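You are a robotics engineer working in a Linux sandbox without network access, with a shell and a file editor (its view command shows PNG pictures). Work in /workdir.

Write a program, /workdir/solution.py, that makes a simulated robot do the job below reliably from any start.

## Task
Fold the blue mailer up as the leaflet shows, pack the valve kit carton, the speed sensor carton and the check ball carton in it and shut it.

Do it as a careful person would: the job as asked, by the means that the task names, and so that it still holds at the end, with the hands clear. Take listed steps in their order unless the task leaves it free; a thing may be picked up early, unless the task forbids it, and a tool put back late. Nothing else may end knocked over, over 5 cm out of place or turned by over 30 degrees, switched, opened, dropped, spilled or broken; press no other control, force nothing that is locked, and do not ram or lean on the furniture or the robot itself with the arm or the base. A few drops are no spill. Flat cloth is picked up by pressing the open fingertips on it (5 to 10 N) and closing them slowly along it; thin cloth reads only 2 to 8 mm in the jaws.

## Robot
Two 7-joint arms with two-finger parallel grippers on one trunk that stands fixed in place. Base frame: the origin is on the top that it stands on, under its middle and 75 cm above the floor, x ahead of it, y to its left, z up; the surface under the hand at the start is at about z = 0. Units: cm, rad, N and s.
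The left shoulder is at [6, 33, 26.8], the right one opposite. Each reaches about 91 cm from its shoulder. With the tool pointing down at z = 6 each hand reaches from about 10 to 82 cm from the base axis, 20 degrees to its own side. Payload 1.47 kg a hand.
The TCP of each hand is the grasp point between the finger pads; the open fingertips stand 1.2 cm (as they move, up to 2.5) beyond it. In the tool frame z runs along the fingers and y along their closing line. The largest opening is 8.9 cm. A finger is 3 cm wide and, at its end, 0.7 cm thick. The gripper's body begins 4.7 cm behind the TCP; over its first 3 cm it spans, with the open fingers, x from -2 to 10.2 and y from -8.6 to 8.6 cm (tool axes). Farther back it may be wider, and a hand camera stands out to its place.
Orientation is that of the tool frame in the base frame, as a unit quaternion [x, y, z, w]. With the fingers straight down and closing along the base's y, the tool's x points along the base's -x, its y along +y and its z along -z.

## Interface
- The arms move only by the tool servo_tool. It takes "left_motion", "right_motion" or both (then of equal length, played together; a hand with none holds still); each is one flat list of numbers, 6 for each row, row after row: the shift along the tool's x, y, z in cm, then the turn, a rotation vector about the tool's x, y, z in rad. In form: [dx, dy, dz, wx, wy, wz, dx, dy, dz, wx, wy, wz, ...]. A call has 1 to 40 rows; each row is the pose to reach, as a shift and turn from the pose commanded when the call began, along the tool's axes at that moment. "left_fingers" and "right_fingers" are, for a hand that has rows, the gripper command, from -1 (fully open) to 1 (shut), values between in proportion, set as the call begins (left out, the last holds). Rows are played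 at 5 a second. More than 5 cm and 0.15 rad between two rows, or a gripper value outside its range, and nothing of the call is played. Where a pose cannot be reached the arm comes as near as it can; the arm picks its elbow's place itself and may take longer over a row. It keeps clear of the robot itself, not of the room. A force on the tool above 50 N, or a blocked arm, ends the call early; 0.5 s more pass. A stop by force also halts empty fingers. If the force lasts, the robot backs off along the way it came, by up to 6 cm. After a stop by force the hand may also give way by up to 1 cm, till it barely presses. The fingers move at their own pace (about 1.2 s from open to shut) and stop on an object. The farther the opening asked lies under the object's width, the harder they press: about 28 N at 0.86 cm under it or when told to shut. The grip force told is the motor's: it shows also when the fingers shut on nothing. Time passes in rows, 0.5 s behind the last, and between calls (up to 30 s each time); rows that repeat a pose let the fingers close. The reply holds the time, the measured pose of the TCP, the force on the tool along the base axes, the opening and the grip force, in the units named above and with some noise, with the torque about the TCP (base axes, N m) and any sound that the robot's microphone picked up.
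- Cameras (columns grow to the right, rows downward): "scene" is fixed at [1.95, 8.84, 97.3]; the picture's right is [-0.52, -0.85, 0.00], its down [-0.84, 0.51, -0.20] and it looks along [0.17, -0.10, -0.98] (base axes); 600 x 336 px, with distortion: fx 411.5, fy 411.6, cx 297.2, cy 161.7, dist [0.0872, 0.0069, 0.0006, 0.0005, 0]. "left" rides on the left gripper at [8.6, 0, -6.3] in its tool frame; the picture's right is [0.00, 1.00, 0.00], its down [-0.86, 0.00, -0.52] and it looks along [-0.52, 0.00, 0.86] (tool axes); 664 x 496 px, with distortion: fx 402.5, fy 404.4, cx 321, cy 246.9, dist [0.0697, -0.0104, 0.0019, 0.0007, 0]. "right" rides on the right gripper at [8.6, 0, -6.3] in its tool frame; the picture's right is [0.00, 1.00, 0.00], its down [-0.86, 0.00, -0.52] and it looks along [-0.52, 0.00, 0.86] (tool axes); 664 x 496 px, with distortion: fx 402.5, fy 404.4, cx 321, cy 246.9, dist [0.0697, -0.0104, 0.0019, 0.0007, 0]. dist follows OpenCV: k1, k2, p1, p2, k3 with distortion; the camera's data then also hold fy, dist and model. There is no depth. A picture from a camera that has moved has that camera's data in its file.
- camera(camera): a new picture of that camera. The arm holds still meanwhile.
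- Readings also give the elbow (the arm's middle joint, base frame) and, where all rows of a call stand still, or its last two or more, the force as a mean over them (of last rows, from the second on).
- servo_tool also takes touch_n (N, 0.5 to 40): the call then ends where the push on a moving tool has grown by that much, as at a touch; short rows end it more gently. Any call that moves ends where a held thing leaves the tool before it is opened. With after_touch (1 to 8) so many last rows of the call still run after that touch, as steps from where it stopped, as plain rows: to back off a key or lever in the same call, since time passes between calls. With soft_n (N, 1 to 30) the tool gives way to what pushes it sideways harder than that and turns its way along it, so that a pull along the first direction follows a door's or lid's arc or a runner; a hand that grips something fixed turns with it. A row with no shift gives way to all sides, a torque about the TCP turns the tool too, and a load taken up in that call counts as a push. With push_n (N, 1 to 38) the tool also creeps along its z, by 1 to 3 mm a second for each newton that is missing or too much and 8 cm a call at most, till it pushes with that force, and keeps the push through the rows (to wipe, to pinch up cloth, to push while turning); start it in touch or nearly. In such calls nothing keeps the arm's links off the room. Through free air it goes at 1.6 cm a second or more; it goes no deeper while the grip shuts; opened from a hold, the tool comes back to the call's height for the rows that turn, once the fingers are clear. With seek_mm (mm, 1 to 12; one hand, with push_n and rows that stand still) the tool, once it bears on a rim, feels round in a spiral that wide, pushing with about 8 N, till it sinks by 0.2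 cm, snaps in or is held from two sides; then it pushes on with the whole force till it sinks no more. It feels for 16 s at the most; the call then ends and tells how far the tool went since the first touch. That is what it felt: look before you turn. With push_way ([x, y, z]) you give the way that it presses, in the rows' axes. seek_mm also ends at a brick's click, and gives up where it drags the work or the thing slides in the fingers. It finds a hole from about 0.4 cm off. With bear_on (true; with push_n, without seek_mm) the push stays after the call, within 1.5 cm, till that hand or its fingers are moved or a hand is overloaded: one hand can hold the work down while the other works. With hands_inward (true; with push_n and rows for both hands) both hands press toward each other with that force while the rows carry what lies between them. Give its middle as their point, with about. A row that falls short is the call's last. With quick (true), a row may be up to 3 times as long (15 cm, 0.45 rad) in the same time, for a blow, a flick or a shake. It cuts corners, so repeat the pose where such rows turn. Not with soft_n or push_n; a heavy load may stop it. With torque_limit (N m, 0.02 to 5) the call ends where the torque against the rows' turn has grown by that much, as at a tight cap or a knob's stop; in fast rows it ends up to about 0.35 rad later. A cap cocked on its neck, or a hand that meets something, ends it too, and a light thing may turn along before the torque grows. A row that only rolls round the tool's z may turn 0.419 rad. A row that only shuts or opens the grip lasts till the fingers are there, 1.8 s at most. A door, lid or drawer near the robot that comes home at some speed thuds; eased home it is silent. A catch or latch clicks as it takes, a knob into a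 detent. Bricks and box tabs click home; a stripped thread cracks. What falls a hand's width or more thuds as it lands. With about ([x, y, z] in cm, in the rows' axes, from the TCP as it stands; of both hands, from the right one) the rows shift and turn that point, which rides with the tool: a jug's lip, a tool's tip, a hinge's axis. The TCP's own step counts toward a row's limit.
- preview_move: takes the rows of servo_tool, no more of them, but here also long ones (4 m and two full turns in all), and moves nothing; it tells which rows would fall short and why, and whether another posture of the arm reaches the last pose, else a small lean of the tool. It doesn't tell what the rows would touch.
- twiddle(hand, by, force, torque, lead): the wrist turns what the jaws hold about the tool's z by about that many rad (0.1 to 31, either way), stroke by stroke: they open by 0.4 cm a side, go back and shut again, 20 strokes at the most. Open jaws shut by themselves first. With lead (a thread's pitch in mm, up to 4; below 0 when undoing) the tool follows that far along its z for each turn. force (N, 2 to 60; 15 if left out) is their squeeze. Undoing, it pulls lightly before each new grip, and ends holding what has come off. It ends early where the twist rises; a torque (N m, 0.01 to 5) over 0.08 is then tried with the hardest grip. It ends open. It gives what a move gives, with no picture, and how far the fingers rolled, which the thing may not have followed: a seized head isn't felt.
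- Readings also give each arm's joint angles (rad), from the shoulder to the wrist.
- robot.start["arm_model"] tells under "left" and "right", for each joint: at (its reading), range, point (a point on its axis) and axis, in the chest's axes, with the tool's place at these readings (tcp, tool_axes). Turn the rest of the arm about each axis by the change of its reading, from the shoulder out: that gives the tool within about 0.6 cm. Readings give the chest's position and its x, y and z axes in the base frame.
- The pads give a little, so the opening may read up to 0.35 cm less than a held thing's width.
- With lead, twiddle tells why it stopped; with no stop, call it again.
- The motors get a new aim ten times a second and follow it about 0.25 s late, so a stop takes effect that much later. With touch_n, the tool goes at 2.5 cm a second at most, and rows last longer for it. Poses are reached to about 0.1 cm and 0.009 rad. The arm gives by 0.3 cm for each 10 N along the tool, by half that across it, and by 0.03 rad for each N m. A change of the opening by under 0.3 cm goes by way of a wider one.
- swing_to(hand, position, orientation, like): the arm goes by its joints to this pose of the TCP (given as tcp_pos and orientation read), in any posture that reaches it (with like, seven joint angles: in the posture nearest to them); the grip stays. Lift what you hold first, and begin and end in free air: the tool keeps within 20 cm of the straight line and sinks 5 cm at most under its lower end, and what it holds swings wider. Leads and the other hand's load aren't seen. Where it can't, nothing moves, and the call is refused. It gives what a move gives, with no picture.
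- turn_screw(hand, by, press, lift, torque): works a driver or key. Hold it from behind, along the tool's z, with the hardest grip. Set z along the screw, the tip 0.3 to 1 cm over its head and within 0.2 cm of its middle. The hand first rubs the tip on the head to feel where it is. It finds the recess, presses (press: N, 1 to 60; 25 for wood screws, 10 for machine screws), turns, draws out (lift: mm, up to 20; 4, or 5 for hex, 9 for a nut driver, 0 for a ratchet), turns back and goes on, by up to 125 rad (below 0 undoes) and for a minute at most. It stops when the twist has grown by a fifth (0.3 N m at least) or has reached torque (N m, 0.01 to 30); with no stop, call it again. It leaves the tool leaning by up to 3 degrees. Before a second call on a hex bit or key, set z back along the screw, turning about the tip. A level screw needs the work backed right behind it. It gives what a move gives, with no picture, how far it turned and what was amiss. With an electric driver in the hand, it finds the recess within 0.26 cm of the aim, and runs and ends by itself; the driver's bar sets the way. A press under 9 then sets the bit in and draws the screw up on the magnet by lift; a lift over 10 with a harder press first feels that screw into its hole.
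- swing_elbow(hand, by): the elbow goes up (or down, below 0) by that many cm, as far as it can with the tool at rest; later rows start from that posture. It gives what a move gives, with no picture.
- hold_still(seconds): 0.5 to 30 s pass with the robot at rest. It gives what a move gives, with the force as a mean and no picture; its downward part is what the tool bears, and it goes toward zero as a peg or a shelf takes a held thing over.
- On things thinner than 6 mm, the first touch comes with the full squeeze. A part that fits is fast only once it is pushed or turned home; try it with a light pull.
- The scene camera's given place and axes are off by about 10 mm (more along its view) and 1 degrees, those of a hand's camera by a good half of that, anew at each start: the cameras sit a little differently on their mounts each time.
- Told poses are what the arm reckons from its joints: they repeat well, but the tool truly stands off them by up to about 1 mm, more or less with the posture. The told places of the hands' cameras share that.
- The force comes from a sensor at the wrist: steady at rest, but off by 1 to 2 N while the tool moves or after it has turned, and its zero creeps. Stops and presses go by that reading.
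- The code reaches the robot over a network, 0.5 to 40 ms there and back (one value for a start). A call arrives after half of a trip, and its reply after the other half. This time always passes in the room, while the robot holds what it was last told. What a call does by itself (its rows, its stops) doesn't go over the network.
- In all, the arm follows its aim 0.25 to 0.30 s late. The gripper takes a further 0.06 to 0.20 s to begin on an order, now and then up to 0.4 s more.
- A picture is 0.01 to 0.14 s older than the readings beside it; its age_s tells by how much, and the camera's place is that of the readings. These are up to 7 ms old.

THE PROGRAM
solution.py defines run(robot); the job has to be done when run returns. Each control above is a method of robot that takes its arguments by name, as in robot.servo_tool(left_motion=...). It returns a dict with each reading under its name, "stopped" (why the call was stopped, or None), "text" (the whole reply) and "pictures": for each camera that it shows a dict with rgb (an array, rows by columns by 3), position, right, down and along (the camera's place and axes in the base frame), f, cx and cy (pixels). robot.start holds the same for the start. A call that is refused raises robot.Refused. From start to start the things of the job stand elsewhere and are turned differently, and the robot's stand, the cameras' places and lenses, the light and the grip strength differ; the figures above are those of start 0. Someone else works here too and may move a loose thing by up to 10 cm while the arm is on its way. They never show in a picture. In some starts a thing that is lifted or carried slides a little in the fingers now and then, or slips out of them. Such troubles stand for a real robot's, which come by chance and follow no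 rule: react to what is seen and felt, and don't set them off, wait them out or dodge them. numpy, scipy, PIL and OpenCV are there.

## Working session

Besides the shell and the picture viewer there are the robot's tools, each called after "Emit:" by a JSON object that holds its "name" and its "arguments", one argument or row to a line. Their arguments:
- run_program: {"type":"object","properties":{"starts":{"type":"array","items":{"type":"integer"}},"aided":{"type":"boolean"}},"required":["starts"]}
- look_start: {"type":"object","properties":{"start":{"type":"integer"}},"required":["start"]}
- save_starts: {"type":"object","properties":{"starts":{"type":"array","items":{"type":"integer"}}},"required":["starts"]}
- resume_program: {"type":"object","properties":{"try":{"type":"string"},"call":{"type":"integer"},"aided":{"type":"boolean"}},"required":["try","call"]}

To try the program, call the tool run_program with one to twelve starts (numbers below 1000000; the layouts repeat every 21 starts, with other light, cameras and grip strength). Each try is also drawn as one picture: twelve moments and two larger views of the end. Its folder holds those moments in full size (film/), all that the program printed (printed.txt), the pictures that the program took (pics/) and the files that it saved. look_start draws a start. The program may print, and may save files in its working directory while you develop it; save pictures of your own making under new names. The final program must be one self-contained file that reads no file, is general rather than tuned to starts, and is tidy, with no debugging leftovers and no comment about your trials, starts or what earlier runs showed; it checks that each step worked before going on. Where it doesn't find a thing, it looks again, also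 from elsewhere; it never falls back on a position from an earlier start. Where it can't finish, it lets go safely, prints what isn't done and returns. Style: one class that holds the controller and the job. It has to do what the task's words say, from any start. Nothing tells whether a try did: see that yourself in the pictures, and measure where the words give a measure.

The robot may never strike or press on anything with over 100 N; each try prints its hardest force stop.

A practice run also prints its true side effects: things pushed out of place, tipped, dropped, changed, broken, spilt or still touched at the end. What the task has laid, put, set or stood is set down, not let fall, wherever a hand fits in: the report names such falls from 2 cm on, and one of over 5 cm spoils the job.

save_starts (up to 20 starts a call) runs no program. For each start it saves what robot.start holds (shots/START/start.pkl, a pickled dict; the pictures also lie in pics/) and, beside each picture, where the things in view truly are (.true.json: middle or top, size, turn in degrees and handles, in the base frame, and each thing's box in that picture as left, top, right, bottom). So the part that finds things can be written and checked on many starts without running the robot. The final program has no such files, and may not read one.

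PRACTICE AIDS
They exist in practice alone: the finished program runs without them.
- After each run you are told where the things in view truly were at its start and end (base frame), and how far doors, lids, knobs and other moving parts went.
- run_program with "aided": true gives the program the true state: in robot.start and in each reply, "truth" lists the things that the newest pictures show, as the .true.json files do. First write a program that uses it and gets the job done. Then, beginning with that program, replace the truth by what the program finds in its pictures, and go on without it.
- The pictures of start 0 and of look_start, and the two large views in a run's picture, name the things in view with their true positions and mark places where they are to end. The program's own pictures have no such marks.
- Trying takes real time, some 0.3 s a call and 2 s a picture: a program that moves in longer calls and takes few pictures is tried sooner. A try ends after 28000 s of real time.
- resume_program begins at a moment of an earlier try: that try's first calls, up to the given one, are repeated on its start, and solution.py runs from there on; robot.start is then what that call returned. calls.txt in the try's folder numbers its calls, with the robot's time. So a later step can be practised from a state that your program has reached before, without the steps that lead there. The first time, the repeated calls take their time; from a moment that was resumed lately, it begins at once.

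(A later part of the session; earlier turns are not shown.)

```bash
cd /workdir && dev/l "cut -c1-200"
```

```text
/workdir/runs/069_start21
14:15:41
===== 0 find the things call 0 t 0.0 13:57:30
  1 settle_posture:258<survey:771 r [ 32.   -25.27  27.59] F [ 0. -0.  0.] g 0.0  J[ 1.2 -0.9 -0.6  2.4 -0.5  1.6 -2.3] 
  2 settle_posture:260<survey:771 r [ 31.95 -24.03  29.61] F [ 3. -3. -2.] g 0.0  J[ 0.3 -0.7  0.   2.4  0.   1.5  0.3] 
  3 settle_posture:258<survey:771 l [31.97 15.99 27.58] F [ 0. -0.  0.] g 0.0  J[ 0.5 -0.6  0.1  2.4  0.   1.4 -2.6] 
  4 settle_posture:260<survey:771 l [32.01 24.   29.53] F [ 1. -0.  0.] g 0.0  J[ 0.3 -0.7  0.   2.4  0.   1.5  0.3] 
  5 travel_both:251<survey:774 l [35.   24.   29.57] F [ 0. -0.  0.] g 0.0  J[ 0.3 -0.6 -0.   2.3 -0.   1.4  0.3] 
  5 travel_both:251<survey:774 r [ 35.09 -23.99  29.54] F [ 3. -2. -2.] g 0.0  J[ 0.3 -0.6 -0.   2.3  0.   1.4  0.3] 
  8 travel_both:251<survey:774 l [25.96 17.   25.53] F [ 0. -0.  0.] g 0.0  J[ 0.  -0.9  0.5  2.5  0.3  1.5  1.8] 
  8 travel_both:251<survey:774 r [ 26.07 -17.01  25.61] F [ 2. -1. -2.] g 0.0  J[ 0.  -0.9  0.4  2.5  0.3  1.5  1.9] 
* 10 calibrate [-0.12  0.07 -0.24  0.61 -0.22  0.27 -0.51  0.65 -0.27 -0.24 -0.52  0.62] OK (773, 14) [13.14 -0.85 -1.86] err [0.15 0.05] 
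* 10 cartons valve [23.56 23.82] 70 m0.03 e0.0 z0.9 check [ 23.2  -22.83] 169 m0.03 e0.1 z0.8 speed [ 32.48 -20.88] 63 m0.03 e0.0 z0.9
===== 1 lay the blank out call 10 t 17.2 13:57:54
  11 travel:247<stand_by:657 l [15.81 31.41 23.6 ] F [ 0. -0.  0.] g 0.0  J[-0.1 -0.9  0.2  2.6  0.1  1.4  1.5] 
  12 travel:247<pick:679 r [ 20.02 -19.31  11.61] F [ 3. -2. -2.] g 6.37  J[ 0.5 -0.5 -0.1  2.8 -0.1  0.8 -0.6] 
* 13 cartons check [ 23.22 -22.88] 168 m0.05 e0.1 z0.8 speed [ 32.5 -21. ] 63 m0.02 e0.1 z0.9
  14 pick:691<park:713 r [ 19.99 -19.4    3.75] F [ 2. -2. -2.] g 6.37   
  15 pick:692<park:713 r [ 19.96 -19.41   0.61] F [ 0. -0.  0.] g 6.37   
  16 grip:216<pick:693 r [ 19.95 -19.41   0.21] F [-0. -0.  0.] g 3.8   
  17 transport:702<park:719 r [ 22.31 -31.85   1.08] F [-0.  0.  0.] g 3.8   
  18 transport:704<park:719 r [ 22.46 -31.81   0.25] F [-0. -0.  0.] g 3.8   stopped in row 5 (right hand): TOUCH was asked; the commanded pose now lies on the row's line, as far along as
  19 grip:216<transport:706 r [ 22.35 -31.83   0.33] F [-0. -0. -0.] g 4.6   
  20 lift:225<transport:707 r [ 22.38 -31.82   2.9 ] F [-0.  0. -0.] g 4.65   
  21 lift:225<park:720 r [ 22.34 -31.81  11.79] F [ 0. -0. -0.] g 4.6   
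* 22 cartons speed [ 34.46 -33.46] 89 m0.02 e0.1 z0.9
  23 travel:247<pick:679 l [ 9.53 24.95 12.18] F [ 1. -0.  1.] g 6.23  J[ 0.2 -1.   0.8  2.9  0.2  1.2  1.8] 
* 24 cartons valve [23.65 23.7 ] 71 m0.04 e0.1 z0.9
  25 pick:691<park:713 l [ 9.54 24.84  4.34] F [ 1. -0.  1.] g 6.23   
  26 pick:692<park:713 l [ 9.53 24.85  1.2 ] F [ 0. -0.  0.] g 6.23   
  27 grip:216<pick:693 l [ 9.59 24.99  0.85] F [-0. -0.  0.] g 3.61   
  28 transport:702<park:719 l [20.11 35.13  1.81] F [ 0.  0. -1.] g 3.61   
  29 transport:704<park:719 l [20.13 35.17  0.84] F [-0. -0.  0.] g 3.61   stopped in row 6 (left hand): TOUCH was asked; the commanded pose now lies on the row's line, as far along as 
  30 grip:216<transport:706 l [20.13 35.14  0.92] F [-0.  0.  0.] g 4.44   
  31 lift:225<transport:707 l [20.12 35.16  3.38] F [-0. -0. -0.] g 4.44   
  32 lift:225<park:720 l [20.11 35.05 12.39] F [ 0. -0. -0.] g 4.44   
* 33 cartons valve [34.46 33.6 ] 90 m0.03 e0.1 z0.9
  34 travel:247<pick:679 r [ 10.83 -21.64  11.58] F [ 1. -1. -1.] g 6.0  J[ 0.2 -0.8  0.2  2.9  0.3  1.2  0.4] 
* 35 cartons check [ 23.13 -22.81] 168 m0.01 e0.1 z0.8
  36 pick:691<park:713 r [ 10.68 -21.6    3.83] F [ 1. -1. -1.] g 6.0   
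  37 pick:692<park:713 r [ 10.69 -21.6    0.65] F [0. 0. 1.] g 6.0   
  38 grip:216<pick:693 r [ 10.65 -21.58   0.31] F [0. 0. 0.] g 3.4   
  39 transport:702<park:719 r [ 15.02 -36.7    1.26] F [-0.  0.  0.] g 3.4   
  40 transport:704<park:719 r [ 15.03 -36.64   0.29] F [-0.  0.  1.] g 3.4   stopped in row 6 (right hand): TOUCH was asked; the commanded pose now lies on the row's line, as far along as
  41 grip:216<transport:706 r [ 15.03 -36.65   0.35] F [0. 0. 0.] g 4.23   
  42 lift:225<transport:707 r [ 14.98 -36.7    2.87] F [-0. -0. -0.] g 4.23   
  43 lift:225<park:720 r [ 14.95 -36.67  11.83] F [ 0.  0. -0.] g 4.23   
* 44 cartons check [ 27.02 -37.93] 121 m0.01 e0.1 z0.8 speed [ 34.46 -33.23] 90 m0.02 e0.2 z0.9
  45 travel_both:251<carry_blank:797 l [20.2  12.82 16.99] F [-0. -0. -1.] g 0.0  J[ 0.1 -0.4  0.5  2.5  0.2  1.   2. ] 
  45 travel_both:251<carry_blank:797 r [ 20.25 -13.09  17.05] F [-0.  0.  0.] g 0.0  J[-0.2 -0.6  0.7  2.6  0.4  1.1  1.8] 
* 47 locate OK (367, 10) [13.19 -0.88 -1.85] err [0.19 0.02] 
  48 move:795<carry_blank:800 l [24.17 10.48  6.04] F [-0. -0. -0.] g 0.0   
  48 move:795<carry_blank:800 r [ 24.24 -10.55   6.07] F [-0.  0.  0.] g 0.0   
  49 move:795<carry_blank:801 l [24.17 10.51  1.2 ] F [-0. -0. -0.] g 0.0   
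  49 move:795<carry_blank:801 r [ 24.24 -10.58   1.24] F [-1.  0.  1.] g 0.0   
  50 carry_blank:803<lay_out_blank:823 l [24.17 10.46  0.04] F [ 0. -0.  0.] g 0.0   stopped in row 6 (left hand): TOUCH was asked; the commanded pose now lies on the row's line, as far along as 
  51 lift:225<carry_blank:804 l [24.19 10.49  0.15] F [ 0. -0. -0.] g 0.0   
  52 carry_blank:803<lay_out_blank:823 r [ 24.3  -10.57   0.04] F [-1. -1.  1.] g 0.0   stopped in row 6 (right hand): the force on the tool passed its limit at 50 N (the readings are from after the
  53 lift:225<carry_blank:804 r [ 24.31 -10.58   0.13] F [ 0. -0. -0.] g 0.0   
  54 carry_blank:805<lay_out_blank:823 l [24.16  9.16  0.11] F [0. 4. 1.] g 0.0   
  54 carry_blank:805<lay_out_blank:823 r [24.27 -9.32  0.1 ] F [-1. -4.  2.] g 0.0   
  55 carry_blank:814<lay_out_blank:823 l [18.44 15.59  0.13] F [ 0.  5. -0.] g 0.0   
  55 carry_blank:814<lay_out_blank:823 r [19.2  -2.84  0.08] F [ 0. -5.  0.] g 0.0   
  56 move:795<carry_blank:816 l [24.24 10.4   0.34] F [ 0. -0. -0.] g 0.0   
  56 move:795<carry_blank:816 r [ 24.17 -10.42   0.29] F [-0.  0. -0.] g 0.0   
  57 move:795<carry_blank:817 l [24.18 12.02 14.04] F [ 0. -0.  0.] g 0.0   
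  57 move:795<carry_blank:817 r [ 24.11 -11.99  13.97] F [0. 0. 0.] g 0.0   
  58 travel_both:251<lay_out_blank:826 l [16.01 13.01 14.51] F [-0.  0.  0.] g 0.0  J[ 1.1 -0.9 -0.4  2.9 -0.3  1.1 -1.7] 
  58 travel_both:251<lay_out_blank:826 r [ 16.02 -12.99  14.59] F [-1.  1.  1.] g 0.0  J[ 0.7 -0.5  0.2  2.7  0.1  1.  -1.8] 
  61 travel_both:251<lay_out_blank:826 l [19.97 13.02 17.59] F [ 0. -0. -0.] g 0.0  J[ 0.4 -0.7  0.1  2.7  0.1  1.1  0.5] 
  61 travel_both:251<lay_out_blank:826 r [ 19.97 -13.03  17.58] F [ 1. -1. -1.] g 0.0  J[ 0.2 -0.5  0.6  2.5  0.3  1.1  0.6] 
  64 travel_both:251<lay_out_blank:826 l [16.06 12.98 16.52] F [ 0.  0. -0.] g 0.0  J[ 0.1 -1.   0.5  2.8  0.4  1.3  1.9] 
  64 travel_both:251<lay_out_blank:826 r [ 16.   -13.02  16.52] F [ 0. -0.  0.] g 0.0  J[-0.1 -0.8  0.9  2.6  0.7  1.2  1.9] 
* 66 calibrate [-0.22 -0.09 -0.23  0.44 -0.09  0.27 -0.48  0.51 -0.26 -0.41 -0.51  0.58] OK (785, 27) [ 8.04  4.97 -0.05] err [0.15 0.05] 
* 66 cartons valve [34.34 33.59] 90 m0.05 e0.1 z0.9 speed [ 34.48 -33.3 ] 89 m0.03 e0.1 z0.9
===== 2 lift the flap call 66 t 115.2 14:00:01
  67 travel:247<take_flap:842 r [15.44 -8.94 14.02] F [ 1. -0.  0.] g 0.0  J[-0.1 -0.8  1.   2.5  0.7  1.1  2. ] 
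  68 travel:247<take_flap:842 l [21.01 12.   13.93] F [ 0. -0. -0.] g 0.0  J[ 0.  -0.7  0.6  2.7  0.4  1.   1.8] 
* 69 locate OK (143, 3) [8.09 4.98 0.01] err [0.2  0.07] flap -0/-0
  70 trace:267<hold_down:271 r [15.5  -5.99  1.79] F [ 0. -1.  0.] g 8.05   
  71 hold_down:272<take_flap:845 r [15.56 -5.97  0.34] F [-1.  1.  1.] g 8.05   stopped in row 5 (right hand): TOUCH was asked; the commanded pose now lies on the row's line, as far along as
  72 push:221<hold_down:274 r [15.66 -5.99  0.21] F [-3. -6. 26.] g 8.56   
  73 take_flap:846 l [23.92  3.53  1.02] F [-0. -0. -0.] g 8.88   
  74 take_flap:847 l [23.94  3.55  0.24] F [-0.  0.  2.] g 8.88   stopped in row 5 (left hand): TOUCH was asked; the commanded pose now lies on the row's line, as far along as 
  75 push:221<take_flap:851 l [23.12  3.58  0.39] F [ 9.  2. -0.] g 8.92   
  76 take_flap:863 l [22.82  3.7   1.57] F [12.  3. -0.] g 8.92   
  77 take_flap:863 l [21.84  3.68  3.58] F [11.  5.  4.] g 8.92   
  78 take_flap:864 l [23.67  3.55  0.66] F [0. 0. 0.] g 8.88 ERR 0.5/1 J[-0.13  0.17  0.83  2.63 -0.24  0.45  2.48]  
  79 take_flap:865 l [17.88  3.45  4.32] F [11. -1.  2.] g 8.92   
  80 trace:267<take_flap:866 l [18.5   2.95  3.54] F [ 3. 15. 35.] g 8.92 ERR 1.3/4 J[-0.02 -0.2   0.98  2.81  0.47  0.42  2.1 ]  
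  81 trace:267<take_flap:867 l [21.97  3.28  1.63] F [ 0.  2. 16.] g 0.64 ERR 0.5/1 J[-0.26 -0.01  1.05  2.69  0.06  0.47  2.32]  
  82 grip:216<pinch:278 l [21.99  3.25  1.62] F [-2.  3. 18.] g 0.44 ERR 0.5/1 J[-0.26 -0.    1.05  2.68  0.05  0.47  2.33]  
  83 lift:225<take_flap:869 r [15.65 -6.15  1.3 ] F [-0.  0. -0.] g 8.0   stopped in row 3 (right hand): the held thing left the tool; the commanded pose is now the measured one
  84 lift:225<take_flap:869 r [15.35 -5.72  6.16] F [ 0. -0.  0.] g 8.05   
===== 3 break the creases call 84 t 146.9 14:00:51
  85 slide:283<break_creases:892 l [29.89  2.23  1.62] F [-1.  0.  4.] g 0.28 ERR 0.5/1 J[-0.2   0.26  0.84  2.45 -0.36  0.56  2.5 ]  
  86 look:508<break_creases:893 r [  7.86 -11.98  15.8 ] F [-0.  0. -0.] g 8.0   
* 87 locate OK (207, 5) [15.92  4.14 -0.05] err [ 0.11 -0.05] flap 90/89
  88 trace:267<hold_down:271 r [  2.96 -20.24   1.73] F [-0.  1.  0.] g 0.0   
  89 hold_down:272<break_creases:894 r [  2.98 -20.3    0.4 ] F [ 0. -0.  1.] g 0.0   stopped in row 5 (right hand): TOUCH was asked; the commanded pose now lies on the row's line, as far along as
  90 push:221<hold_down:274 r [  3.   -20.33   0.31] F [-4. -4. 16.] g 0.0   
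  91 swing_lid:886<break_creases:895 l [16.53  3.17 14.21] F [-0. -0. -0.] g 0.32 ERR 0.5/1 J[-0.15 -0.39  0.87  2.47  0.38  0.97  2.02]  
  92 lift:225<break_creases:896 r [  2.9  -20.35   5.96] F [-0. -0. -1.] g 0.0 ERR 0.4/0 J[ 0.12 -0.7   0.76  2.94  0.69  1.05  1.83]  
  93 slide:283<break_creases:897 l [25.69 -0.98 14.1 ] F [0. 0. 0.] g 0.28 ERR 0.4/0 J[-0.3   0.11  1.02  2.16 -0.11  0.93  2.35]  
  94 look:508<break_creases:898 r [ -3.09 -16.03  14.6 ] F [-0. -1. -0.] g 0.0 ERR 0.4/0 J[ 0.14 -1.02  0.62  2.85  0.55  1.26  1.89]  
* 95 locate OK (143, 7) [24.95  0.07 -0.17] err [ 0.03 -0.03] back 47/46?, lid 2/3?, flap 40/41?
  96 trace:267<hold_down:271 r [-8.54 -6.01  1.44] F [-0. -1. -0.] g 0.0 ERR 0.4/0 J[ 0.01 -0.54  1.38  2.81  0.94  0.68  2.11]  
  97 hold_down:272<break_creases:899 r [-8.46 -6.06  0.34] F [ 0. -0.  0.] g 0.0   stopped in row 5 (right hand): TOUCH was asked; the commanded pose now lies on the row's line, as far along as
  98 push:221<hold_down:274 r [-8.43 -6.01  0.3 ] F [-1. -5. 13.] g 0.0   
  99 swing_lid:886<break_creases:901 l [10.24  3.17 22.59] F [-0.  0.  0.] g 0.28   
  100 lift:225<break_creases:903 r [-8.5  -5.98  7.89] F [ 0.  0. -1.] g 0.0 ERR 0.4/0 J[ 0.26 -0.71  1.01  2.79  0.76  0.93  2.2 ]  
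  101 swing_lid:886<break_creases:901 l [16.53  3.12 14.  ] F [ 0. -0.  0.] g 0.28   
  102 look:508<break_creases:905 r [ -3.1  -16.07  14.6 ] F [-0.  0. -0.] g 0.0 ERR 0.4/0 J[ 0.21 -0.98  0.57  2.86  0.5   1.23  1.95]  
* 103 locate OK (135, 13) [24.83  0.14 -0.16] err [ 0.11 -0.01] front 25, back 47/46?, lid 2/2?, flap 40/41?
  104 slide:283<break_creases:908 l [16.5   3.99 14.02] F [0. 0. 0.] g 0.28   
* 105 locate OK (120, 18) [24.72  1.03 -0.3 ] err [0.09 0.01] front 25, back 47/46?, lid 2/2?, flap 40/41?
  106 trace:267<hold_down:271 r [ -0.16 -20.46   1.41] F [ 0. -0. -0.] g 7.96 ERR 0.4/0 J[ 0.17 -0.4   0.66  3.06  0.55  0.47  1.85]  
  107 hold_down:272<break_creases:910 r [ -0.01 -20.42   0.37] F [-0.  0.  2.] g 8.0   stopped in row 5 (right hand): TOUCH was asked; the commanded pose now lies on the row's line, as far along as
  108 push:221<hold_down:274 r [  0.05 -20.44   0.25] F [-3. -8. 26.] g 8.51   
  109 swing_lid:886<break_creases:911 l [13.79  3.22 16.11] F [0. 1. 0.] g 0.32   
  110 grip:216<break_creases:912 l [13.8   3.11 16.17] F [ 0. -0.  0.] g 4.0   
  111 lift:225<break_creases:913 l [13.74  3.17 23.16] F [-0.  0.  0.] g 4.0   
===== 4 fold the front wall call 111 t 200.1 14:02:41
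  112 trace:267<fold_front_wall:926 l [-2.07 14.92 19.01] F [0. 0. 0.] g 0.0   
* 113 locate OK (169, 0) [24.68  1.21  0.22] err [0.13 0.11] front 25, back 58?, lid 0?, flap 5?
  114 fold_front_wall:929 l [-12.02  -5.17  16.  ] F [-0. -0.  0.] g 0.0   
  115 trace:267<fold_front_wall:930 l [-13.69  -5.07   1.5 ] F [ 0. -0.  0.] g 0.0   
  116 trace:267<fold_front_wall:931 l [-2.81 -5.03  4.28] F [-3.  1.  2.] g 0.0   
  117 trace:267<fold_front_wall:932 l [-1.25 -5.13  2.2 ] F [-3.  1.  7.] g 0.0   stopped in row 30 (left hand): TOUCH was asked; the commanded pose now lies on the row's line, as far along as
  118 fold_front_wall:933 l [-1.79 -5.06  3.57] F [-1. -1.  1.] g 0.0   
  119 trace:267<fold_front_wall:934 l [-9.07 -4.9  11.75] F [ 0.  0. -0.] g 0.0   
  120 fold_front_wall:936 l [-7.05  4.06 18.76] F [-0. -1. -0.] g 0.0   
  121 look:508<fold_front_wall:937 l [-1.99 15.08 18.75] F [-1.  0. -0.] g 0.0   
* 122 locate OK (154, 4) [25.12  1.24 -1.08] err [0.03 0.09] front 90/90, back 56?, lid 1?, flap 5?, Lfe -34/-34, Rfe -34/-34
===== 5 fold the back wall call 122 t 225.7 14:03:34
  123 trace:267<fold_back_wall:949 l [20.28 -5.03 16.28] F [ 0.  0. -0.] g 0.0   
  124 fold_back_wall:950 l [ 2.12 -4.91  4.09] F [ 3. -0.  2.] g 0.0   
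  125 fold_back_wall:953 l [ 1.38 -5.02  3.02] F [1. 2. 8.] g 0.0   stopped in row 24 (left hand): TOUCH was asked; the commanded pose now lies on the row's line, as far along as
  126 fold_back_wall:954 l [ 1.81 -5.    4.33] F [1. 0. 0.] g 0.0   
  127 fold_back_wall:955 l [ 1.82 14.03 25.77] F [ 0. -0.  0.] g 0.0   
  128 look:508<fold_back_wall:958 l [-1.09 17.04 18.73] F [-0.  0. -0.] g 0.0   
* 129 locate OK (145, 13) [25.13  1.22 -0.8 ] err [0.1  0.12] front 87, back 83?, lid 1/1?, flap 5/4?, Lfe -34/-34, Lbe -11/-11, Rfe -35/-34, Rbe -13/-11?
  130 lift:225<fold_back_wall:960 r [ -0.32 -20.6    1.8 ] F [-0.  0.  0.] g 7.96   stopped in row 3 (right hand): the held thing left the tool; the commanded pose is now the measured one
  131 lift:225<fold_back_wall:960 r [ -0.13 -20.44  10.96] F [-0.  0. -0.] g 7.96   
===== 6 fold the left ears call 131 t 251.3 14:04:31
  132 trace:267<fold_ears:1006 l [-2.15 19.98 14.82] F [0. 0. 0.] g 0.0   
  133 look:508<take_front_wall:968 r [ -3.11 -13.01  15.88] F [0. 0. 0.] g 7.96   
* 134 locate OK (199, 11) [25.08  1.27 -1.05] err [0.01 0.17] front 88, back 83?, lid 1/1?, flap 5/4?, Lfe -35/-34, Lbe -11, Rfe -35/-34, Rbe -11/-11
  135 trace:267<take_front_wall:969 r [-5.78 -6.33  7.47] F [-0.  0.  0.] g 4.49   
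  136 trace:267<take_front_wall:970 r [-5.5  -6.32  2.58] F [-0.  0. -0.] g 4.49   
  137 grip:216<pinch:278 r [-5.5  -6.31  2.46] F [0. 1. 0.] g 0.28   
  138 slide:283<fold_ears:1008 r [ -5.34 -12.71   2.44] F [-0. -1.  2.] g 0.28   
< truncated lines 153-176 >
...22] err [0.17 0.06] front 91/90, back 75/75?, lid 0?, flap 5?, Lfe 79/79?, Lbe 73/73?, Rfe -35/-34, Rbe -11
  162 fold_ear:999<fold_ears:1012 r [ 10.57 -12.91   1.88] F [-0. -1. -0.] g 0.0   
  163 fold_ear:1000<fold_ears:1012 r [ 2.91 -6.47  1.83] F [-0. -1. -0.] g 0.0   
  164 fold_ear:1001<fold_ears:1012 r [  0.07 -19.5    6.67] F [1. 1. 0.] g 0.0   
  165 look:508<fold_ears:1014 r [ -1.05 -15.01  14.03] F [ 0.  0. -0.] g 0.0   
* 166 locate OK (115, 23) [24.78  5.12  0.06] err [-0.02  0.09] front 91/90, back 77/76?, lid -1?, flap 5?, Lfe 79/79?, Lbe 73/73?, Rfe -35/-34, Rbe 73/74
  167 fold_ear:999<fold_ears:1012 r [-10.54 -13.15   3.26] F [-0.  0. -0.] g 0.0   
  168 fold_ear:1000<fold_ears:1012 r [-2.58 -6.85  3.24] F [ 0. -1. -0.] g 0.0   
  169 fold_ear:1001<fold_ears:1012 r [ -1.52 -18.52   9.  ] F [ 0.  0. -1.] g 0.0   
  170 look:508<fold_ears:1014 r [ -1.03 -15.06  14.08] F [-0.  0. -0.] g 0.0   
* 171 locate OK (102, 10) [24.81  5.06  0.01] err [0.08 0.03] front 91/90, back 77/76?, lid -1?, flap 5?, Lfe 79/79?, Lbe 73/73?, Rfe 79/78, Rbe 73/74
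===== 8 fold the right side wall call 171 t 324.6 14:06:51
  172 trace:267<raise_side:1023 r [ -0.03 -19.01  18.03] F [-0. -0. -1.] g 0.0   
  173 travel:247<raise_side:1024 r [  1.16 -52.12  31.62] F [-0.  0. -0.] g 0.0  J[-0.3 -0.8 -0.2  2.4 -0.1  1.6  1.1] 
  174 slide:283<raise_side:1025 l [-1.27  6.18  2.31] F [-1. -0.  5.] g 0.28   
  175 pivot:291<raise_side:1026 l [-5.41  6.18  2.29] F [ 0. -1.  3.] g 0.28   
  176 grip:216<fold_first_side:1084 l [-5.42  6.23  2.21] F [ 0.  0. -0.] g 2.48   
  177 grip:216<pinch:278 l [-5.4   6.23  2.28] F [ 0. -0.  1.] g 0.28   
  178 travel:247<look_at_side:1034 r [ -0.07 -20.56  17.7 ] F [-1.  2.  1.] g 0.0  J[ 1.2 -0.8 -0.5  2.7 -0.4  1.1 -1.9] 
  179 travel:247<look_at_side:1034 r [ -0.98 -19.02  17.  ] F [-2.  2.  2.] g 0.0  J[ 1.3 -0.8 -0.5  2.7 -0.5  1.1 -2. ] 
* 180 locate OK (86, 16) [29.12  5.02  0.17] err [0.12 0.02] front 90/90, back 76/73?, lid -1?, flap 5?, Lfe 79/79?, Lbe 73/73?, Rfe 80/79, Rbe 73, Router 18
  181 pivot:291<fold_first_side:1088 l [-5.97  6.24  2.22] F [-0.  1.  5.] g 0.28   
  182 grip:216<let_go:977 l [-5.98  6.25  2.2 ] F [0. 0. 0.] g 2.99   
  183 let_go:979<fold_first_side:1089 l [-7.49  6.28 11.16] F [ 0.  0. -0.] g 2.99   
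  184 trace:267<fold_first_side:1091 l [-1.02 16.04 16.96] F [ 0. -0.  0.] g 2.99   
  185 travel:247<fold_first_side:1092 l [-0.04 16.01 16.93] F [0. 0. 0.] g 2.99  J[ 1.4 -1.1 -0.7  2.8 -0.7  1.4 -1.8] 
  186 travel:247<fold_first_side:1092 l [-0.03 16.01 16.91] F [ 0.  0. -0.] g 2.99  J[ 1.4 -1.2 -0.7  2.8 -0.8  1.4 -1.9] 
  187 look:508<fold_first_side:1093 l [-2.    8.97 13.98] F [ 0.  0. -0.] g 2.99   
* 188 locate OK (89, 0) [29.04  5.11  0.12] err [0.13 0.11] front 79/78, back 75?, lid -1/1?, flap 5/4?, Lfe 79/79?, Lbe 75/73, Rfe 80?, Rbe 73?, Router 18?
  189 trace:267<fold_first_side:1095 l [0.43 9.01 2.07] F [ 0.  0. -0.] g 4.99   
  190 grip:216<pinch:278 l [0.43 8.99 1.88] F [0. 0. 0.] g 0.32   
* 191 locate OK (80, 13) [29.39  4.93  2.04] err [ 0.07 -0.04] front 77/78?, back 75/73?, lid -1/0?, flap 5?, Lfe 79/87?, Lbe 75/88?, Rfe 79, Rbe 73, Router 20
  192 plough_side:1049<fold_first_side:1099 r [  0.01 -26.67   3.17] F [-2.  2.  2.] g 5.84   
  193 plough_side:1050<fold_first_side:1099 r [  0.01 -13.04  11.82] F [-2.  1.  2.] g 5.8   
  194 fold_first_side:1101 l [0.4  9.03 1.07] F [-3.  3. 13.] g 0.32 ERR 0.4/0 J[ 1.85 -0.41 -1.33  2.84 -1.02  0.54 -1.68]  
  195 tuck_side:1062<fold_first_side:1103 r [ 0.02 -7.81  7.25] F [-2.  2.  4.] g 5.84   
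  196 tuck_side:1063<fold_first_side:1103 r [ 0.07 -7.17  4.73] F [-2.  2.  5.] g 5.91   
  197 tuck_side:1064<fold_first_side:1103 r [ 0.04 -7.16  4.66] F [-2.  2.  4.] g 4.32   
  198 grip:216<tuck_side:1065 r [ 0.04 -7.18  4.64] F [-2.  2.  4.] g 4.32   
  199 tuck_side:1066<fold_first_side:1103 r [ 0.  -8.9  1.3] F [-2.  4.  2.] g 4.37   
  200 tuck_side:1068<fold_first_side:1103 r [ 0.11 -9.08  1.36] F [0. 2. 6.] g 0.97   
  201 grip:216<pinch:278 r [ 0.12 -9.07  1.36] F [-0.  2.  6.] g 0.97   
  202 grip:216<tuck_side:1070 r [ 0.13 -9.06  1.37] F [-2.  2.  2.] g 3.04   
  203 tuck_side:1071<fold_first_side:1103 r [ 0.05 -9.03  8.08] F [-2.  2.  2.] g 3.04   
  204 grip:216<tuck_side:1072 r [ 0.03 -9.02  8.09] F [-2.  2.  2.] g 0.0   
  205 tuck_side:1073<fold_first_side:1103 r [ 0.02 -8.92  7.24] F [-2.  2.  2.] g 0.0   
  206 tuck_side:1074<fold_first_side:1103 r [ 0.06 -8.8   6.86] F [-0.  0.  1.] g 0.0   stopped in row 7 (right hand): TOUCH was asked; the commanded pose now lies on the row's line, as far along as h
  207 tuck_side:1075<fold_first_side:1103 r [ 0.01 -8.92  8.82] F [ 0. -0. -1.] g 0.0   
===== 9 fold the left side wall call 207 t 408.0 14:09:23
  208 fold_second_side:1107 r [-0.01 -9.1   8.99] F [ 0. -0. -0.] g 4.0   
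  209 fold_second_side:1108 r [-0.05 -9.11  2.93] F [ 0. -0. -0.] g 4.0   
  210 grip:216<pinch:278 r [ 0.09 -9.02  2.93] F [ 2.  2. -0.] g 0.97   
  211 grip:216<let_go:977 l [0.38 9.09 0.84] F [ 0.  0. -0.] g 2.99   
  212 let_go:979<fold_second_side:1111 l [0.31 9.07 9.84] F [ 0.  0. -0.] g 2.99   
  213 trace:267<raise_side:1023 l [-0.05 18.97 17.9 ] F [0. 0. 0.] g 2.99   
  214 travel:247<raise_side:1024 l [-1.31 41.14 30.93] F [ 0.  0. -0.] g 2.99  J[-0.1 -0.8 -0.2  2.4 -0.2  1.6  1. ] 
  215 travel:247<raise_side:1024 l [-1.88 42.2  31.58] F [0. 0. 0.] g 2.99  J[-0.2 -0.8 -0.2  2.4 -0.2  1.6  1.2] 
  216 slide:283<raise_side:1025 r [ -1.14 -18.93   2.91] F [ 0. -0. -1.] g 0.97   
  217 pivot:291<raise_side:1026 r [-0.01 -9.1   2.95] F [ 0. -0. -0.] g 0.97   
  218 travel:247<look_at_side:1034 l [-0.04 20.54 17.62] F [ 0.  1. -0.] g 2.99  J[ 1.4 -0.8 -0.6  2.7 -0.5  1.2 -1.8] 
  219 travel:247<look_at_side:1034 l [-1.01 19.02 16.92] F [ 0.  0. -0.] g 2.99  J[ 1.4 -0.8 -0.6  2.7 -0.6  1.1 -1.9] 
* 220 locate OK (91, 3) [28.58 -5.07  0.04] err [0.09 0.06] front 89/88, back 86/84?, lid -2/0?, flap 5?, Lfe 78, Lbe 73, Louter 25, Rfe 90/90?, Rbe 90/90?, Router 90/90?, Rstrip 82/80?, Rinner 98/100
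  221 plough_side:1049<fold_second_side:1115 l [-0.05 26.24  4.15] F [ 0.  1. -0.] g 5.8   
  222 plough_side:1050<fold_second_side:1115 l [ 0.01 13.08 11.74] F [ 0.  1. -1.] g 5.75   
  223 tuck_side:1062<fold_second_side:1116 l [0.05 7.86 7.19] F [-0.  1.  2.] g 5.8   
  224 tuck_side:1063<fold_second_side:1116 l [0.08 7.24 4.62] F [-0.  1.  2.] g 5.84   
  225 tuck_side:1064<fold_second_side:1116 l [0.03 7.19 4.53] F [1. 1. 2.] g 4.44   
  226 grip:216<tuck_side:1065 l [0.03 7.19 4.53] F [1. 1. 2.] g 4.44   
  227 tuck_side:1066<fold_second_side:1116 l [0.04 7.23 4.12] F [ 0.  0. -0.] g 4.37   stopped in row 3 (left hand): the held thing left the tool; the commanded pose is now the measured one
  228 tuck_side:1066<fold_second_side:1116 l [-0.01  8.93  1.16] F [ 0. -1.  0.] g 4.37   
  229 tuck_side:1068<fold_second_side:1116 l [0.03 8.96 1.28] F [ 0. -0.  3.] g 0.92   
  230 grip:216<pinch:278 l [0.02 8.96 1.28] F [0. 0. 4.] g 0.92   
  231 grip:216<tuck_side:1070 l [0.02 8.96 1.29] F [-0.  0.  0.] g 2.99   
  232 tuck_side:1071<fold_second_side:1116 l [-0.03  8.97  8.03] F [ 0.  0. -0.] g 3.04   
  233 grip:216<tuck_side:1072 l [-0.02  8.96  8.06] F [-0.  1. -0.] g 0.0   
  234 tuck_side:1073<fold_second_side:1116 l [0.03 8.92 7.22] F [-0.  1. -0.] g 0.0   
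  235 tuck_side:1074<fold_second_side:1116 l [0.02 8.81 6.84] F [-0.  1.  2.] g 0.0   stopped in row 5 (left hand): TOUCH was asked; the commanded pose now lies on the row's line, as far along as  hea
  236 tuck_side:1075<fold_second_side:1116 l [0.01 8.89 8.86] F [-0.  0.  0.] g 0.0   
  237 fold_second_side:1117 l [ 0.93 24.13 17.96] F [0. 0. 0.] g 0.0   
  238 slide:283<fold_second_side:1118 r [-3.22 -4.    2.93] F [ 0. -0. -0.] g 0.97   
  239 grip:216<let_go:977 r [ 0.38 -9.07  2.95] F [ 0.  0. -0.] g 3.04   
  240 let_go:979<fold_second_side:1119 r [ 0.41 -9.09 11.99] F [ 0. -0. -0.] g 3.04   
  241 look:508<fold_second_side:1120 r [-1.98 -2.03 13.9 ] F [ 0. -0. -1.] g 3.04   
* 242 locate OK (147, 27) [24.98  0.05 -0.05] err [0.08 0.12] front 88/88, back 85/84?, lid -1/0?, flap 5/4?, Lfe 90, Lbe 90?, Louter 86, Lstrip 81/81?, Linner 98, Rfe 90/90, Rbe 90?, Router 90/90, Rs
  243 fold_second_side:1121 r [  1.49 -22.02  16.84] F [ 0. -0. -0.] g 3.04   
===== 10 pack the valve kit carton call 243 t 485.8 14:11:31
  244 travel:247<stand_by:657 r [  4.92 -29.68  23.12] F [ 2. -2. -3.] g 3.04  J[-0.1 -0.9  0.2  2.6  0.1  1.4  1.4] 
  245 travel:247<stand_by:657 r [  5.06 -30.07  23.46] F [ 2. -2. -2.] g 3.04  J[-0.1 -0.9  0.2  2.6  0.2  1.4  1.5] 
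  246 travel:247<pick:679 l [ 9.16 32.95 12.08] F [ 0. -0. -0.] g 6.23  J[ 0.2 -0.6 -0.3  2.8 -0.   0.9  1.3] 
  247 travel:247<pick:679 l [ 9.22 33.65 11.81] F [ 0. -0. -0.] g 6.23  J[ 0.1 -0.5 -0.3  2.8 -0.   0.9  1.5] 
* 248 cartons valve [34.4  33.71] 90 m0.02 e0.1 z0.9
  249 pick:691<pack:740 l [ 9.28 33.83  4.03] F [ 1. -0.  0.] g 6.23   
  250 pick:692<pack:740 l [ 9.29 33.89  0.85] F [-0.  0. -0.] g 6.23   
  251 grip:216<pick:693 l [ 9.29 33.83  0.46] F [-0.  0.  0.] g 3.61   
  252 transport:702<pack:749 l [ 2.12 22.67  2.96] F [-0.  0. -1.] g 3.61   
  253 transport:702<pack:749 l [0.43 2.54 1.66] F [-0.  1. -0.] g 3.61   
  254 transport:704<pack:749 l [0.38 2.53 0.75] F [-0.  0.  1.] g 3.61   stopped in row 5 (left hand): TOUCH was asked; the commanded pose now lies on the row's line, as far along as 
  255 grip:216<transport:706 l [0.37 2.53 0.84] F [ 0. -0. -0.] g 4.44   
  256 lift:225<transport:707 l [0.41 2.59 3.39] F [ 0. -0.  0.] g 4.44   
  257 trace:267<pack:756 l [ 0.36 -1.16  3.43] F [ 0. -0. -0.] g 0.0   
  258 grip:216<pack:757 l [ 0.36 -1.15  3.43] F [-0. -0. -0.] g 0.0   
  259 trace:267<pack:758 l [0.45 1.95 1.21] F [-0. -0. -0.] g 0.0   
  260 trace:267<pack:760 l [-2.02  1.31 12.97] F [-0. -0. -0.] g 0.0   
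* 261 cartons valve [26.01  5.67] 180 m0.10 e0.4 z1.2
  262 pack:762<<lambda>:1212 l [ 1.48 22.09 16.99] F [-0. -0. -0.] g 0.0   
===== 11 pack the speed sensor carton call 262 t 536.5 14:12:25
  263 travel:247<stand_by:657 l [ 4.93 29.6  23.29] F [ 0. -0. -0.] g 0.0  J[-0.1 -0.9  0.2  2.6  0.1  1.4  1.3] 
  264 travel:247<stand_by:657 l [ 5.06 29.95 23.59] F [-0. -0. -0.] g 0.0  J[-0.2 -0.9  0.2  2.6  0.2  1.4  1.5] 
  265 travel:247<pick:679 r [  9.56 -33.33  11.74] F [ 3. -2. -2.] g 6.44  J[ 0.5 -0.6 -0.4  2.8 -0.4  0.9 -1.1] 
* 266 cartons check [ 27.13 -37.92] 120 m0.04 e0.2 z0.8 speed [ 34.48 -33.39] 89 m0.02 e0.1 z0.9
  267 pick:691<pack:740 r [  9.55 -33.42   3.94] F [ 2. -2. -2.] g 6.44   
  268 pick:692<pack:740 r [  9.62 -33.39   0.81] F [ 0.  0. -0.] g 6.44   
  269 grip:216<pick:693 r [  9.61 -33.45   0.39] F [0. 0. 0.] g 3.8   
  270 transport:702<pack:749 r [ 0.55 -2.47  1.65] F [-2.  2.  1.] g 3.8   
  271 transport:704<pack:749 r [ 0.54 -2.5   0.71] F [-0. -1.  1.] g 3.8   stopped in row 5 (right hand): TOUCH was asked; the commanded pose now lies on the row's line, as far along as
  272 grip:216<transport:706 r [ 0.53 -2.5   0.8 ] F [-0. -0.  0.] g 4.65   
  273 lift:225<transport:707 r [ 0.49 -2.52  3.3 ] F [-0. -0.  0.] g 4.65   
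  274 trace:267<pack:756 r [0.42 1.38 3.43] F [-0. -0.  0.] g 0.0   
  275 grip:216<pack:757 r [0.42 1.37 3.43] F [-0. -0.  0.] g 0.0   
  276 trace:267<pack:758 r [ 0.46 -1.62  1.29] F [-0. -0.  0.] g 0.0   
  277 trace:267<pack:760 r [-2.07 -1.23 13.  ] F [ 0. -0.  0.] g 0.0   
* 278 cartons valve [25.97  5.74] 179 m0.09 e0.4 z1.2 speed [25.84 -5.26] 1 m0.02 e0.3 z1.2
  279 pack:762<<lambda>:1213 r [  1.49 -22.07  16.99] F [-0. -0. -0.] g 0.0   
===== 12 pack the check ball carton call 279 t 578.8 14:13:22
  280 travel:247<pick:679 r [  2.3  -38.07  11.72] F [ 2. -2. -2.] g 5.96  J[-0.3 -0.7 -0.1  2.9  0.1  1.1  0.7] 
* 281 cartons check [ 27.05 -38.  ] 121 m0.02 e0.0 z0.8
  282 pick:691<pack:740 r [  2.14 -38.08   3.91] F [ 3. -2. -2.] g 5.96   
  283 pick:692<pack:740 r [  2.18 -38.09   0.75] F [-0. -0.  0.] g 5.96   
  284 grip:216<pick:693 r [  2.16 -38.05   0.41] F [-0. -0.  0.] g 3.4   
  285 transport:702<pack:749 r [  1.22 -19.65   2.9 ] F [-3.  2.  2.] g 3.4   
  286 transport:702<pack:749 r [0.44 0.14 1.75] F [-3.  2.  2.] g 3.4   
  287 transport:704<pack:749 r [0.42 0.12 0.73] F [-0.  0.  0.] g 3.4   stopped in row 6 (right hand): TOUCH was asked; the commanded pose now lies on the row's line, as far along as
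  288 grip:216<transport:706 r [0.41 0.12 0.8 ] F [-0.  0. -0.] g 4.21   
  289 lift:225<transport:707 r [0.42 0.12 3.31] F [ 0.  0. -0.] g 4.21   
  290 trace:267<pack:760 r [-2.    0.03 13.01] F [ 0.  0. -0.] g 4.21   
* 291 cartons check [25.75  0.24] 180 m0.03 e0.4 z1.1 speed [25.87 -5.33] 1 m0.03 e0.4 z1.2
  292 pack:762<<lambda>:1214 r [  1.52 -21.99  17.07] F [-0. -0. -0.] g 4.21   
===== 13 fold the wings and the flap call 292 t 612.5 14:13:58
  293 travel_both:251<fold_wings_and_flap:1156 l [ 0.04 19.98 18.04] F [ 0. -0. -0.] g 0.0  J[ 0.  -1.   0.5  2.8  0.4  1.3  1.8] 
  293 travel_both:251<fold_wings_and_flap:1156 r [  0.15 -20.19  18.01] F [ 2. -2. -2.] g 4.21  J[-0.1 -1.   0.5  2.8  0.5  1.4  1.3] 
  294 travel_both:251<fold_wings_and_flap:1156 l [ 0.04 19.98 18.04] F [ 0. -0. -0.] g 0.0  J[ 0.  -1.   0.5  2.8  0.4  1.3  1.8] 
  294 travel_both:251<fold_wings_and_flap:1156 r [  0.09 -19.95  18.11] F [ 2. -2. -2.] g 4.21  J[-0.2 -1.1  0.6  2.8  0.6  1.4  1.6] 
  295 look:508<take_front_wall:968 r [ -3.04 -12.99  15.06] F [ 2. -2. -2.] g 4.21   
* 296 locate OK (143, 9) [25.    0.12 -0.24] err [0.1  0.14] front 88/88, back 85/84?, lid -1/0?, flap 5/4?, Lfe 90/90?, Lbe 90/89?, Louter 88/90, Lstrip 80/81, Linner 98/98, Rfe 86/90, Rbe 86/89, Rou
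  297 trace:267<take_front_wall:969 r [-5.68 -6.26  7.56] F [ 2. -2. -2.] g 4.53   
  298 trace:267<take_front_wall:970 r [-5.46 -6.26  2.59] F [-0.  0.  0.] g 4.53   
  299 grip:216<pinch:278 r [-5.41 -6.25  2.51] F [1. 1. 1.] g 0.28   
  300 look:508<fold_wings_and_flap:1159 l [ 1.03 18.95 18.99] F [ 0. -0. -0.] g 0.0   
* 301 locate OK (109, 7) [25.13 -0.13  0.38] err [ 0.15 -0.1 ] front 90/89, back 86/84?, lid -3/0?, flap 5?, Lfe 87/90, Lbe 90, Louter 89, Lstrip 80?, Linner 98?, Rfe 86/90?, Rbe 86/89?, Router 91/90?
  302 fold_wing:1141<fold_wings_and_flap:1160 l [10.7  12.93 12.02] F [-1. -1. -1.] g 4.99   
  303 fold_wing:1142<fold_wings_and_flap:1160 l [ 6.23  5.77 11.89] F [-1.  5. -3.] g 5.36   
  304 fold_wing:1143<fold_wings_and_flap:1160 l [ 6.32  5.75 11.92] F [-1.  5. -1.] g 3.15   
!!!!! Trouble('the left wing was not squeezed on the lid') 
  305 grip:216<withdraw:1223 l [ 6.19  6.03 11.92] F [-1.  5. -1.] g 4.49   
  306 lift:225<withdraw:1224 l [ 6.36  5.6  26.93] F [-1. -1. -1.] g 4.12 ERR 0.5/1 J[ 0.22 -0.7   0.06  2.78  1.23  1.12  1.22]  
  307 grip:216<withdraw:1223 r [-5.61 -6.    2.6 ] F [ 0. -0.  0.] g 2.99   
  308 lift:225<withdraw:1224 r [-5.58 -6.33 25.42] F [0. 0. 0.] g 2.99 ERR 0.4/0 J[-0.07 -1.02  0.78  2.4   0.64  1.6   2.  ]  
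end 651.0 14:15:00
```

```bash
cd /workdir; ls runs/069_start21 | grep -v '^t[0-9]' | tr '\n' ' '; for d in runs/067*; do head -1 $d/log.txt; done; ls runs | tail -22 | tr '\n' ' '; grep -n "^def \|^    def " dev/lib0.py | cut -c1-120; grep -l -i wing runs/*/solution.py 2>/dev/null | tail
```

```text
calls.txt film film.png log.txt pics printed.txt solution.py step00.pkl step01.pkl step02.pkl step03.pkl step04.pkl step05.pkl step06.pkl step07.pkl step08.pkl step09.pkl step10.pkl step11.pkl step12.pkl step13.pkl   1 settle_posture:243 r [ 31.94 -25.25  27.49] F [ 0. -0.  0.] g 0.53  J[ 1.2 -0.9 -0.6  2.4 -0.5  1.6 -2.3] 
  1 settle_posture:243 l [31.95 49.22 27.57] F [ 0. -0. -0.] g 0.0  J[-0.8 -0.6  0.2  2.4  0.1  1.4  2.5] 
  1 settle_posture:245 r [ 31.98 -23.97  30.83] F [ 3.  2. -3.] g 8.88  J[ 0.3 -0.7  0.   2.4  0.   1.5  0.3] 
  1 settle_posture:243 r [ 31.98 -43.49  27.92] F [0. 0. 0.] g 0.0  J[-1.  -0.8  0.4  2.4  0.3  1.5  2.4] 
  1 settle_posture:245 r [ 31.99 -23.95  30.8 ] F [-1.  0.  1.] g 8.9  J[ 0.3 -0.7  0.   2.4  0.   1.5  0.3] 
  1 settle_posture:243 l [31.97 38.98 28.25] F [0. 0. 0.] g 0.0  J[-0.9 -0.8  0.4  2.4  0.3  1.5  2.6] 
053_start0 054_start0 055_start0 056_start0 057_start0 058_start0 059_start0 060_start0 061_start0 062_start0 063_start0 064_start0 065_start0 066_start0 067_start21 067_start23 067_start24 067_start31 067_start33 067_start36 068_start21 069_start21 4:def rz(a): return Rot.from_euler('z', a, degrees=True).as_matrix()
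5:def ry(a): return Rot.from_euler('y', a, degrees=True).as_matrix()
6:def rx(a): return Rot.from_euler('x', a, degrees=True).as_matrix()
7:def V(*a): return np.array(a, float)
8:def tool(cam, tilt=0., toward=0.):
11:def tipz(gap):
13:def fcmd(gap): return 1 - 2 * gap / 8.89
16:def print(*a): _print(*a, file=_log, flush=True)
19:    def __init__(s, robot):
23:    def take(s, r):
31:    def W(s, p, R=None):
34:    def tip(s, p, R, off=(0, 0, 2.44)):
36:    def look(s, cam='scene'):
40:    def pose(s, h):
42:    def rows(s, h, poses):
45:    def line(s, a, b, step=3., turn=.12, n=None):
49:    def path(s, h, way, step=3.):
53:    def play(s, paths, fingers={}, tag='', **kw):
72:    def go(s, h, *way, step=3., f=None, **kw):
74:    def by(s, h, d, **kw):
76:    def grip(s, h, f, n=1):
78:    def swing(s, h, pose, like=None):
84:    def press(s, h, n, **kw):
86:    def fine(s):
96:    def home(s):
101:    def shift(s, h, c, yaw, step=1., **kw):
104:    def sync(s, h):
106:    def F(s, h): return s.M.T @ V(*s.last[h + '_ft_force'])
107:    def T_(s, h, *way, step=2., off=(0, 0, 2.44), **kw):
109:    def turn(s, h, cam):
114:    def pre(s, h, *way, step=1.):
121:    def J(s): print('   J', V(*s.last['left_joint angles']), V(*s.last['right_joint angles']))
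122:    def hold(s, h, p, R, gap=0, via=10, N=12):
127:    def up(s, h, z=6):
130:    def bite(s, h, edge, out, L, R, half=1.5, top=80, pre=.7, via=8):
143:    def nip(s, h, edge, out, L, R, gap=8.89, pre=.6, via=8, top=40):
158:    def park(s, h, name, xy, cam=None):
166:    def carry(s, c, yaw):
178:    def ratchet(s, h, edge, out, L, R, gap=8.89, pre=.6, via=8, top=88):
195:    def push(s, h, n, way, rows=6, **kw):
197:    def lift(s, h, edge, out, L, R, N=6, via=8, top=88, half=1.5):
213:    def angles(s):
219:    def lift(s, h, edge, out, L, R, N=7, via=8, top=88, half=1.5):
234:    def lift(s, h, edge, out, L, R, N=6, via=8, top=88, half=1.5):
246:    def lift(s, h, edge, out, L, R, N=7, via=8, top=88, half=1.5, off=(0, 0, 2.44), f=1):
262:    def ratchet(s, h, edge, out, L, R, gap=8.89, N=9, via=8, top=88):
279:    def guard(s, d=1.):
282:    def ear(s, h, e, top=137, lean=34):
292:    def ear(s, h, e, top=137):
308:    def take_front(s, h):
311:    def leave(s, h):
314:    def roll(s, h, top=40):
321:    def side(s, h):
342:    def side(s, h, t0=21, g=2.8):
358:    def take_ears(s, h, u=.4):
363:    def on(s, h, *way, **kw):
366:    def side(s, h, t0=21, g=5.8):
381:    def take_ears(s, h, u=.4):
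385:    def atw(s, h, w, z, g):
388:    def plough(s, h, t0=21, g=5.8):
395:    def tuck(s, h, g=5.8):
404:    def pitch(s, h, a, u=-5.4):
409:    def tuck(s, h, g=5.8):
420:    def pack(s, h, xy, width, v, v2=None):
433:    def wing(s, h, H=6.5, g=5.):
443:    def unwing(s, h, H=6.5, g=5.):
446:    def flap(s, h, H=(6.35, 16.9), top=115):
454:    def shut(s, h, H=(5.99, 6.42)):
470:    def pack(s, h, name, v, v2=None):
488:    def flap(s, h, H=(6.35, 16.9), top=105, g=4.6):
495:    def shut(s, h, H=(5.8, 6.42), g0=4.6):
511:    def shut(s, h, g0=4.6):
runs/065_start0/solution.py
runs/066_start0/solution.py
runs/067_start21/solution.py
runs/067_start23/solution.py
runs/067_start24/solution.py
runs/067_start31/solution.py
runs/067_start33/solution.py
runs/067_start36/solution.py
runs/068_start21/solution.py
runs/069_start21/solution.py
```

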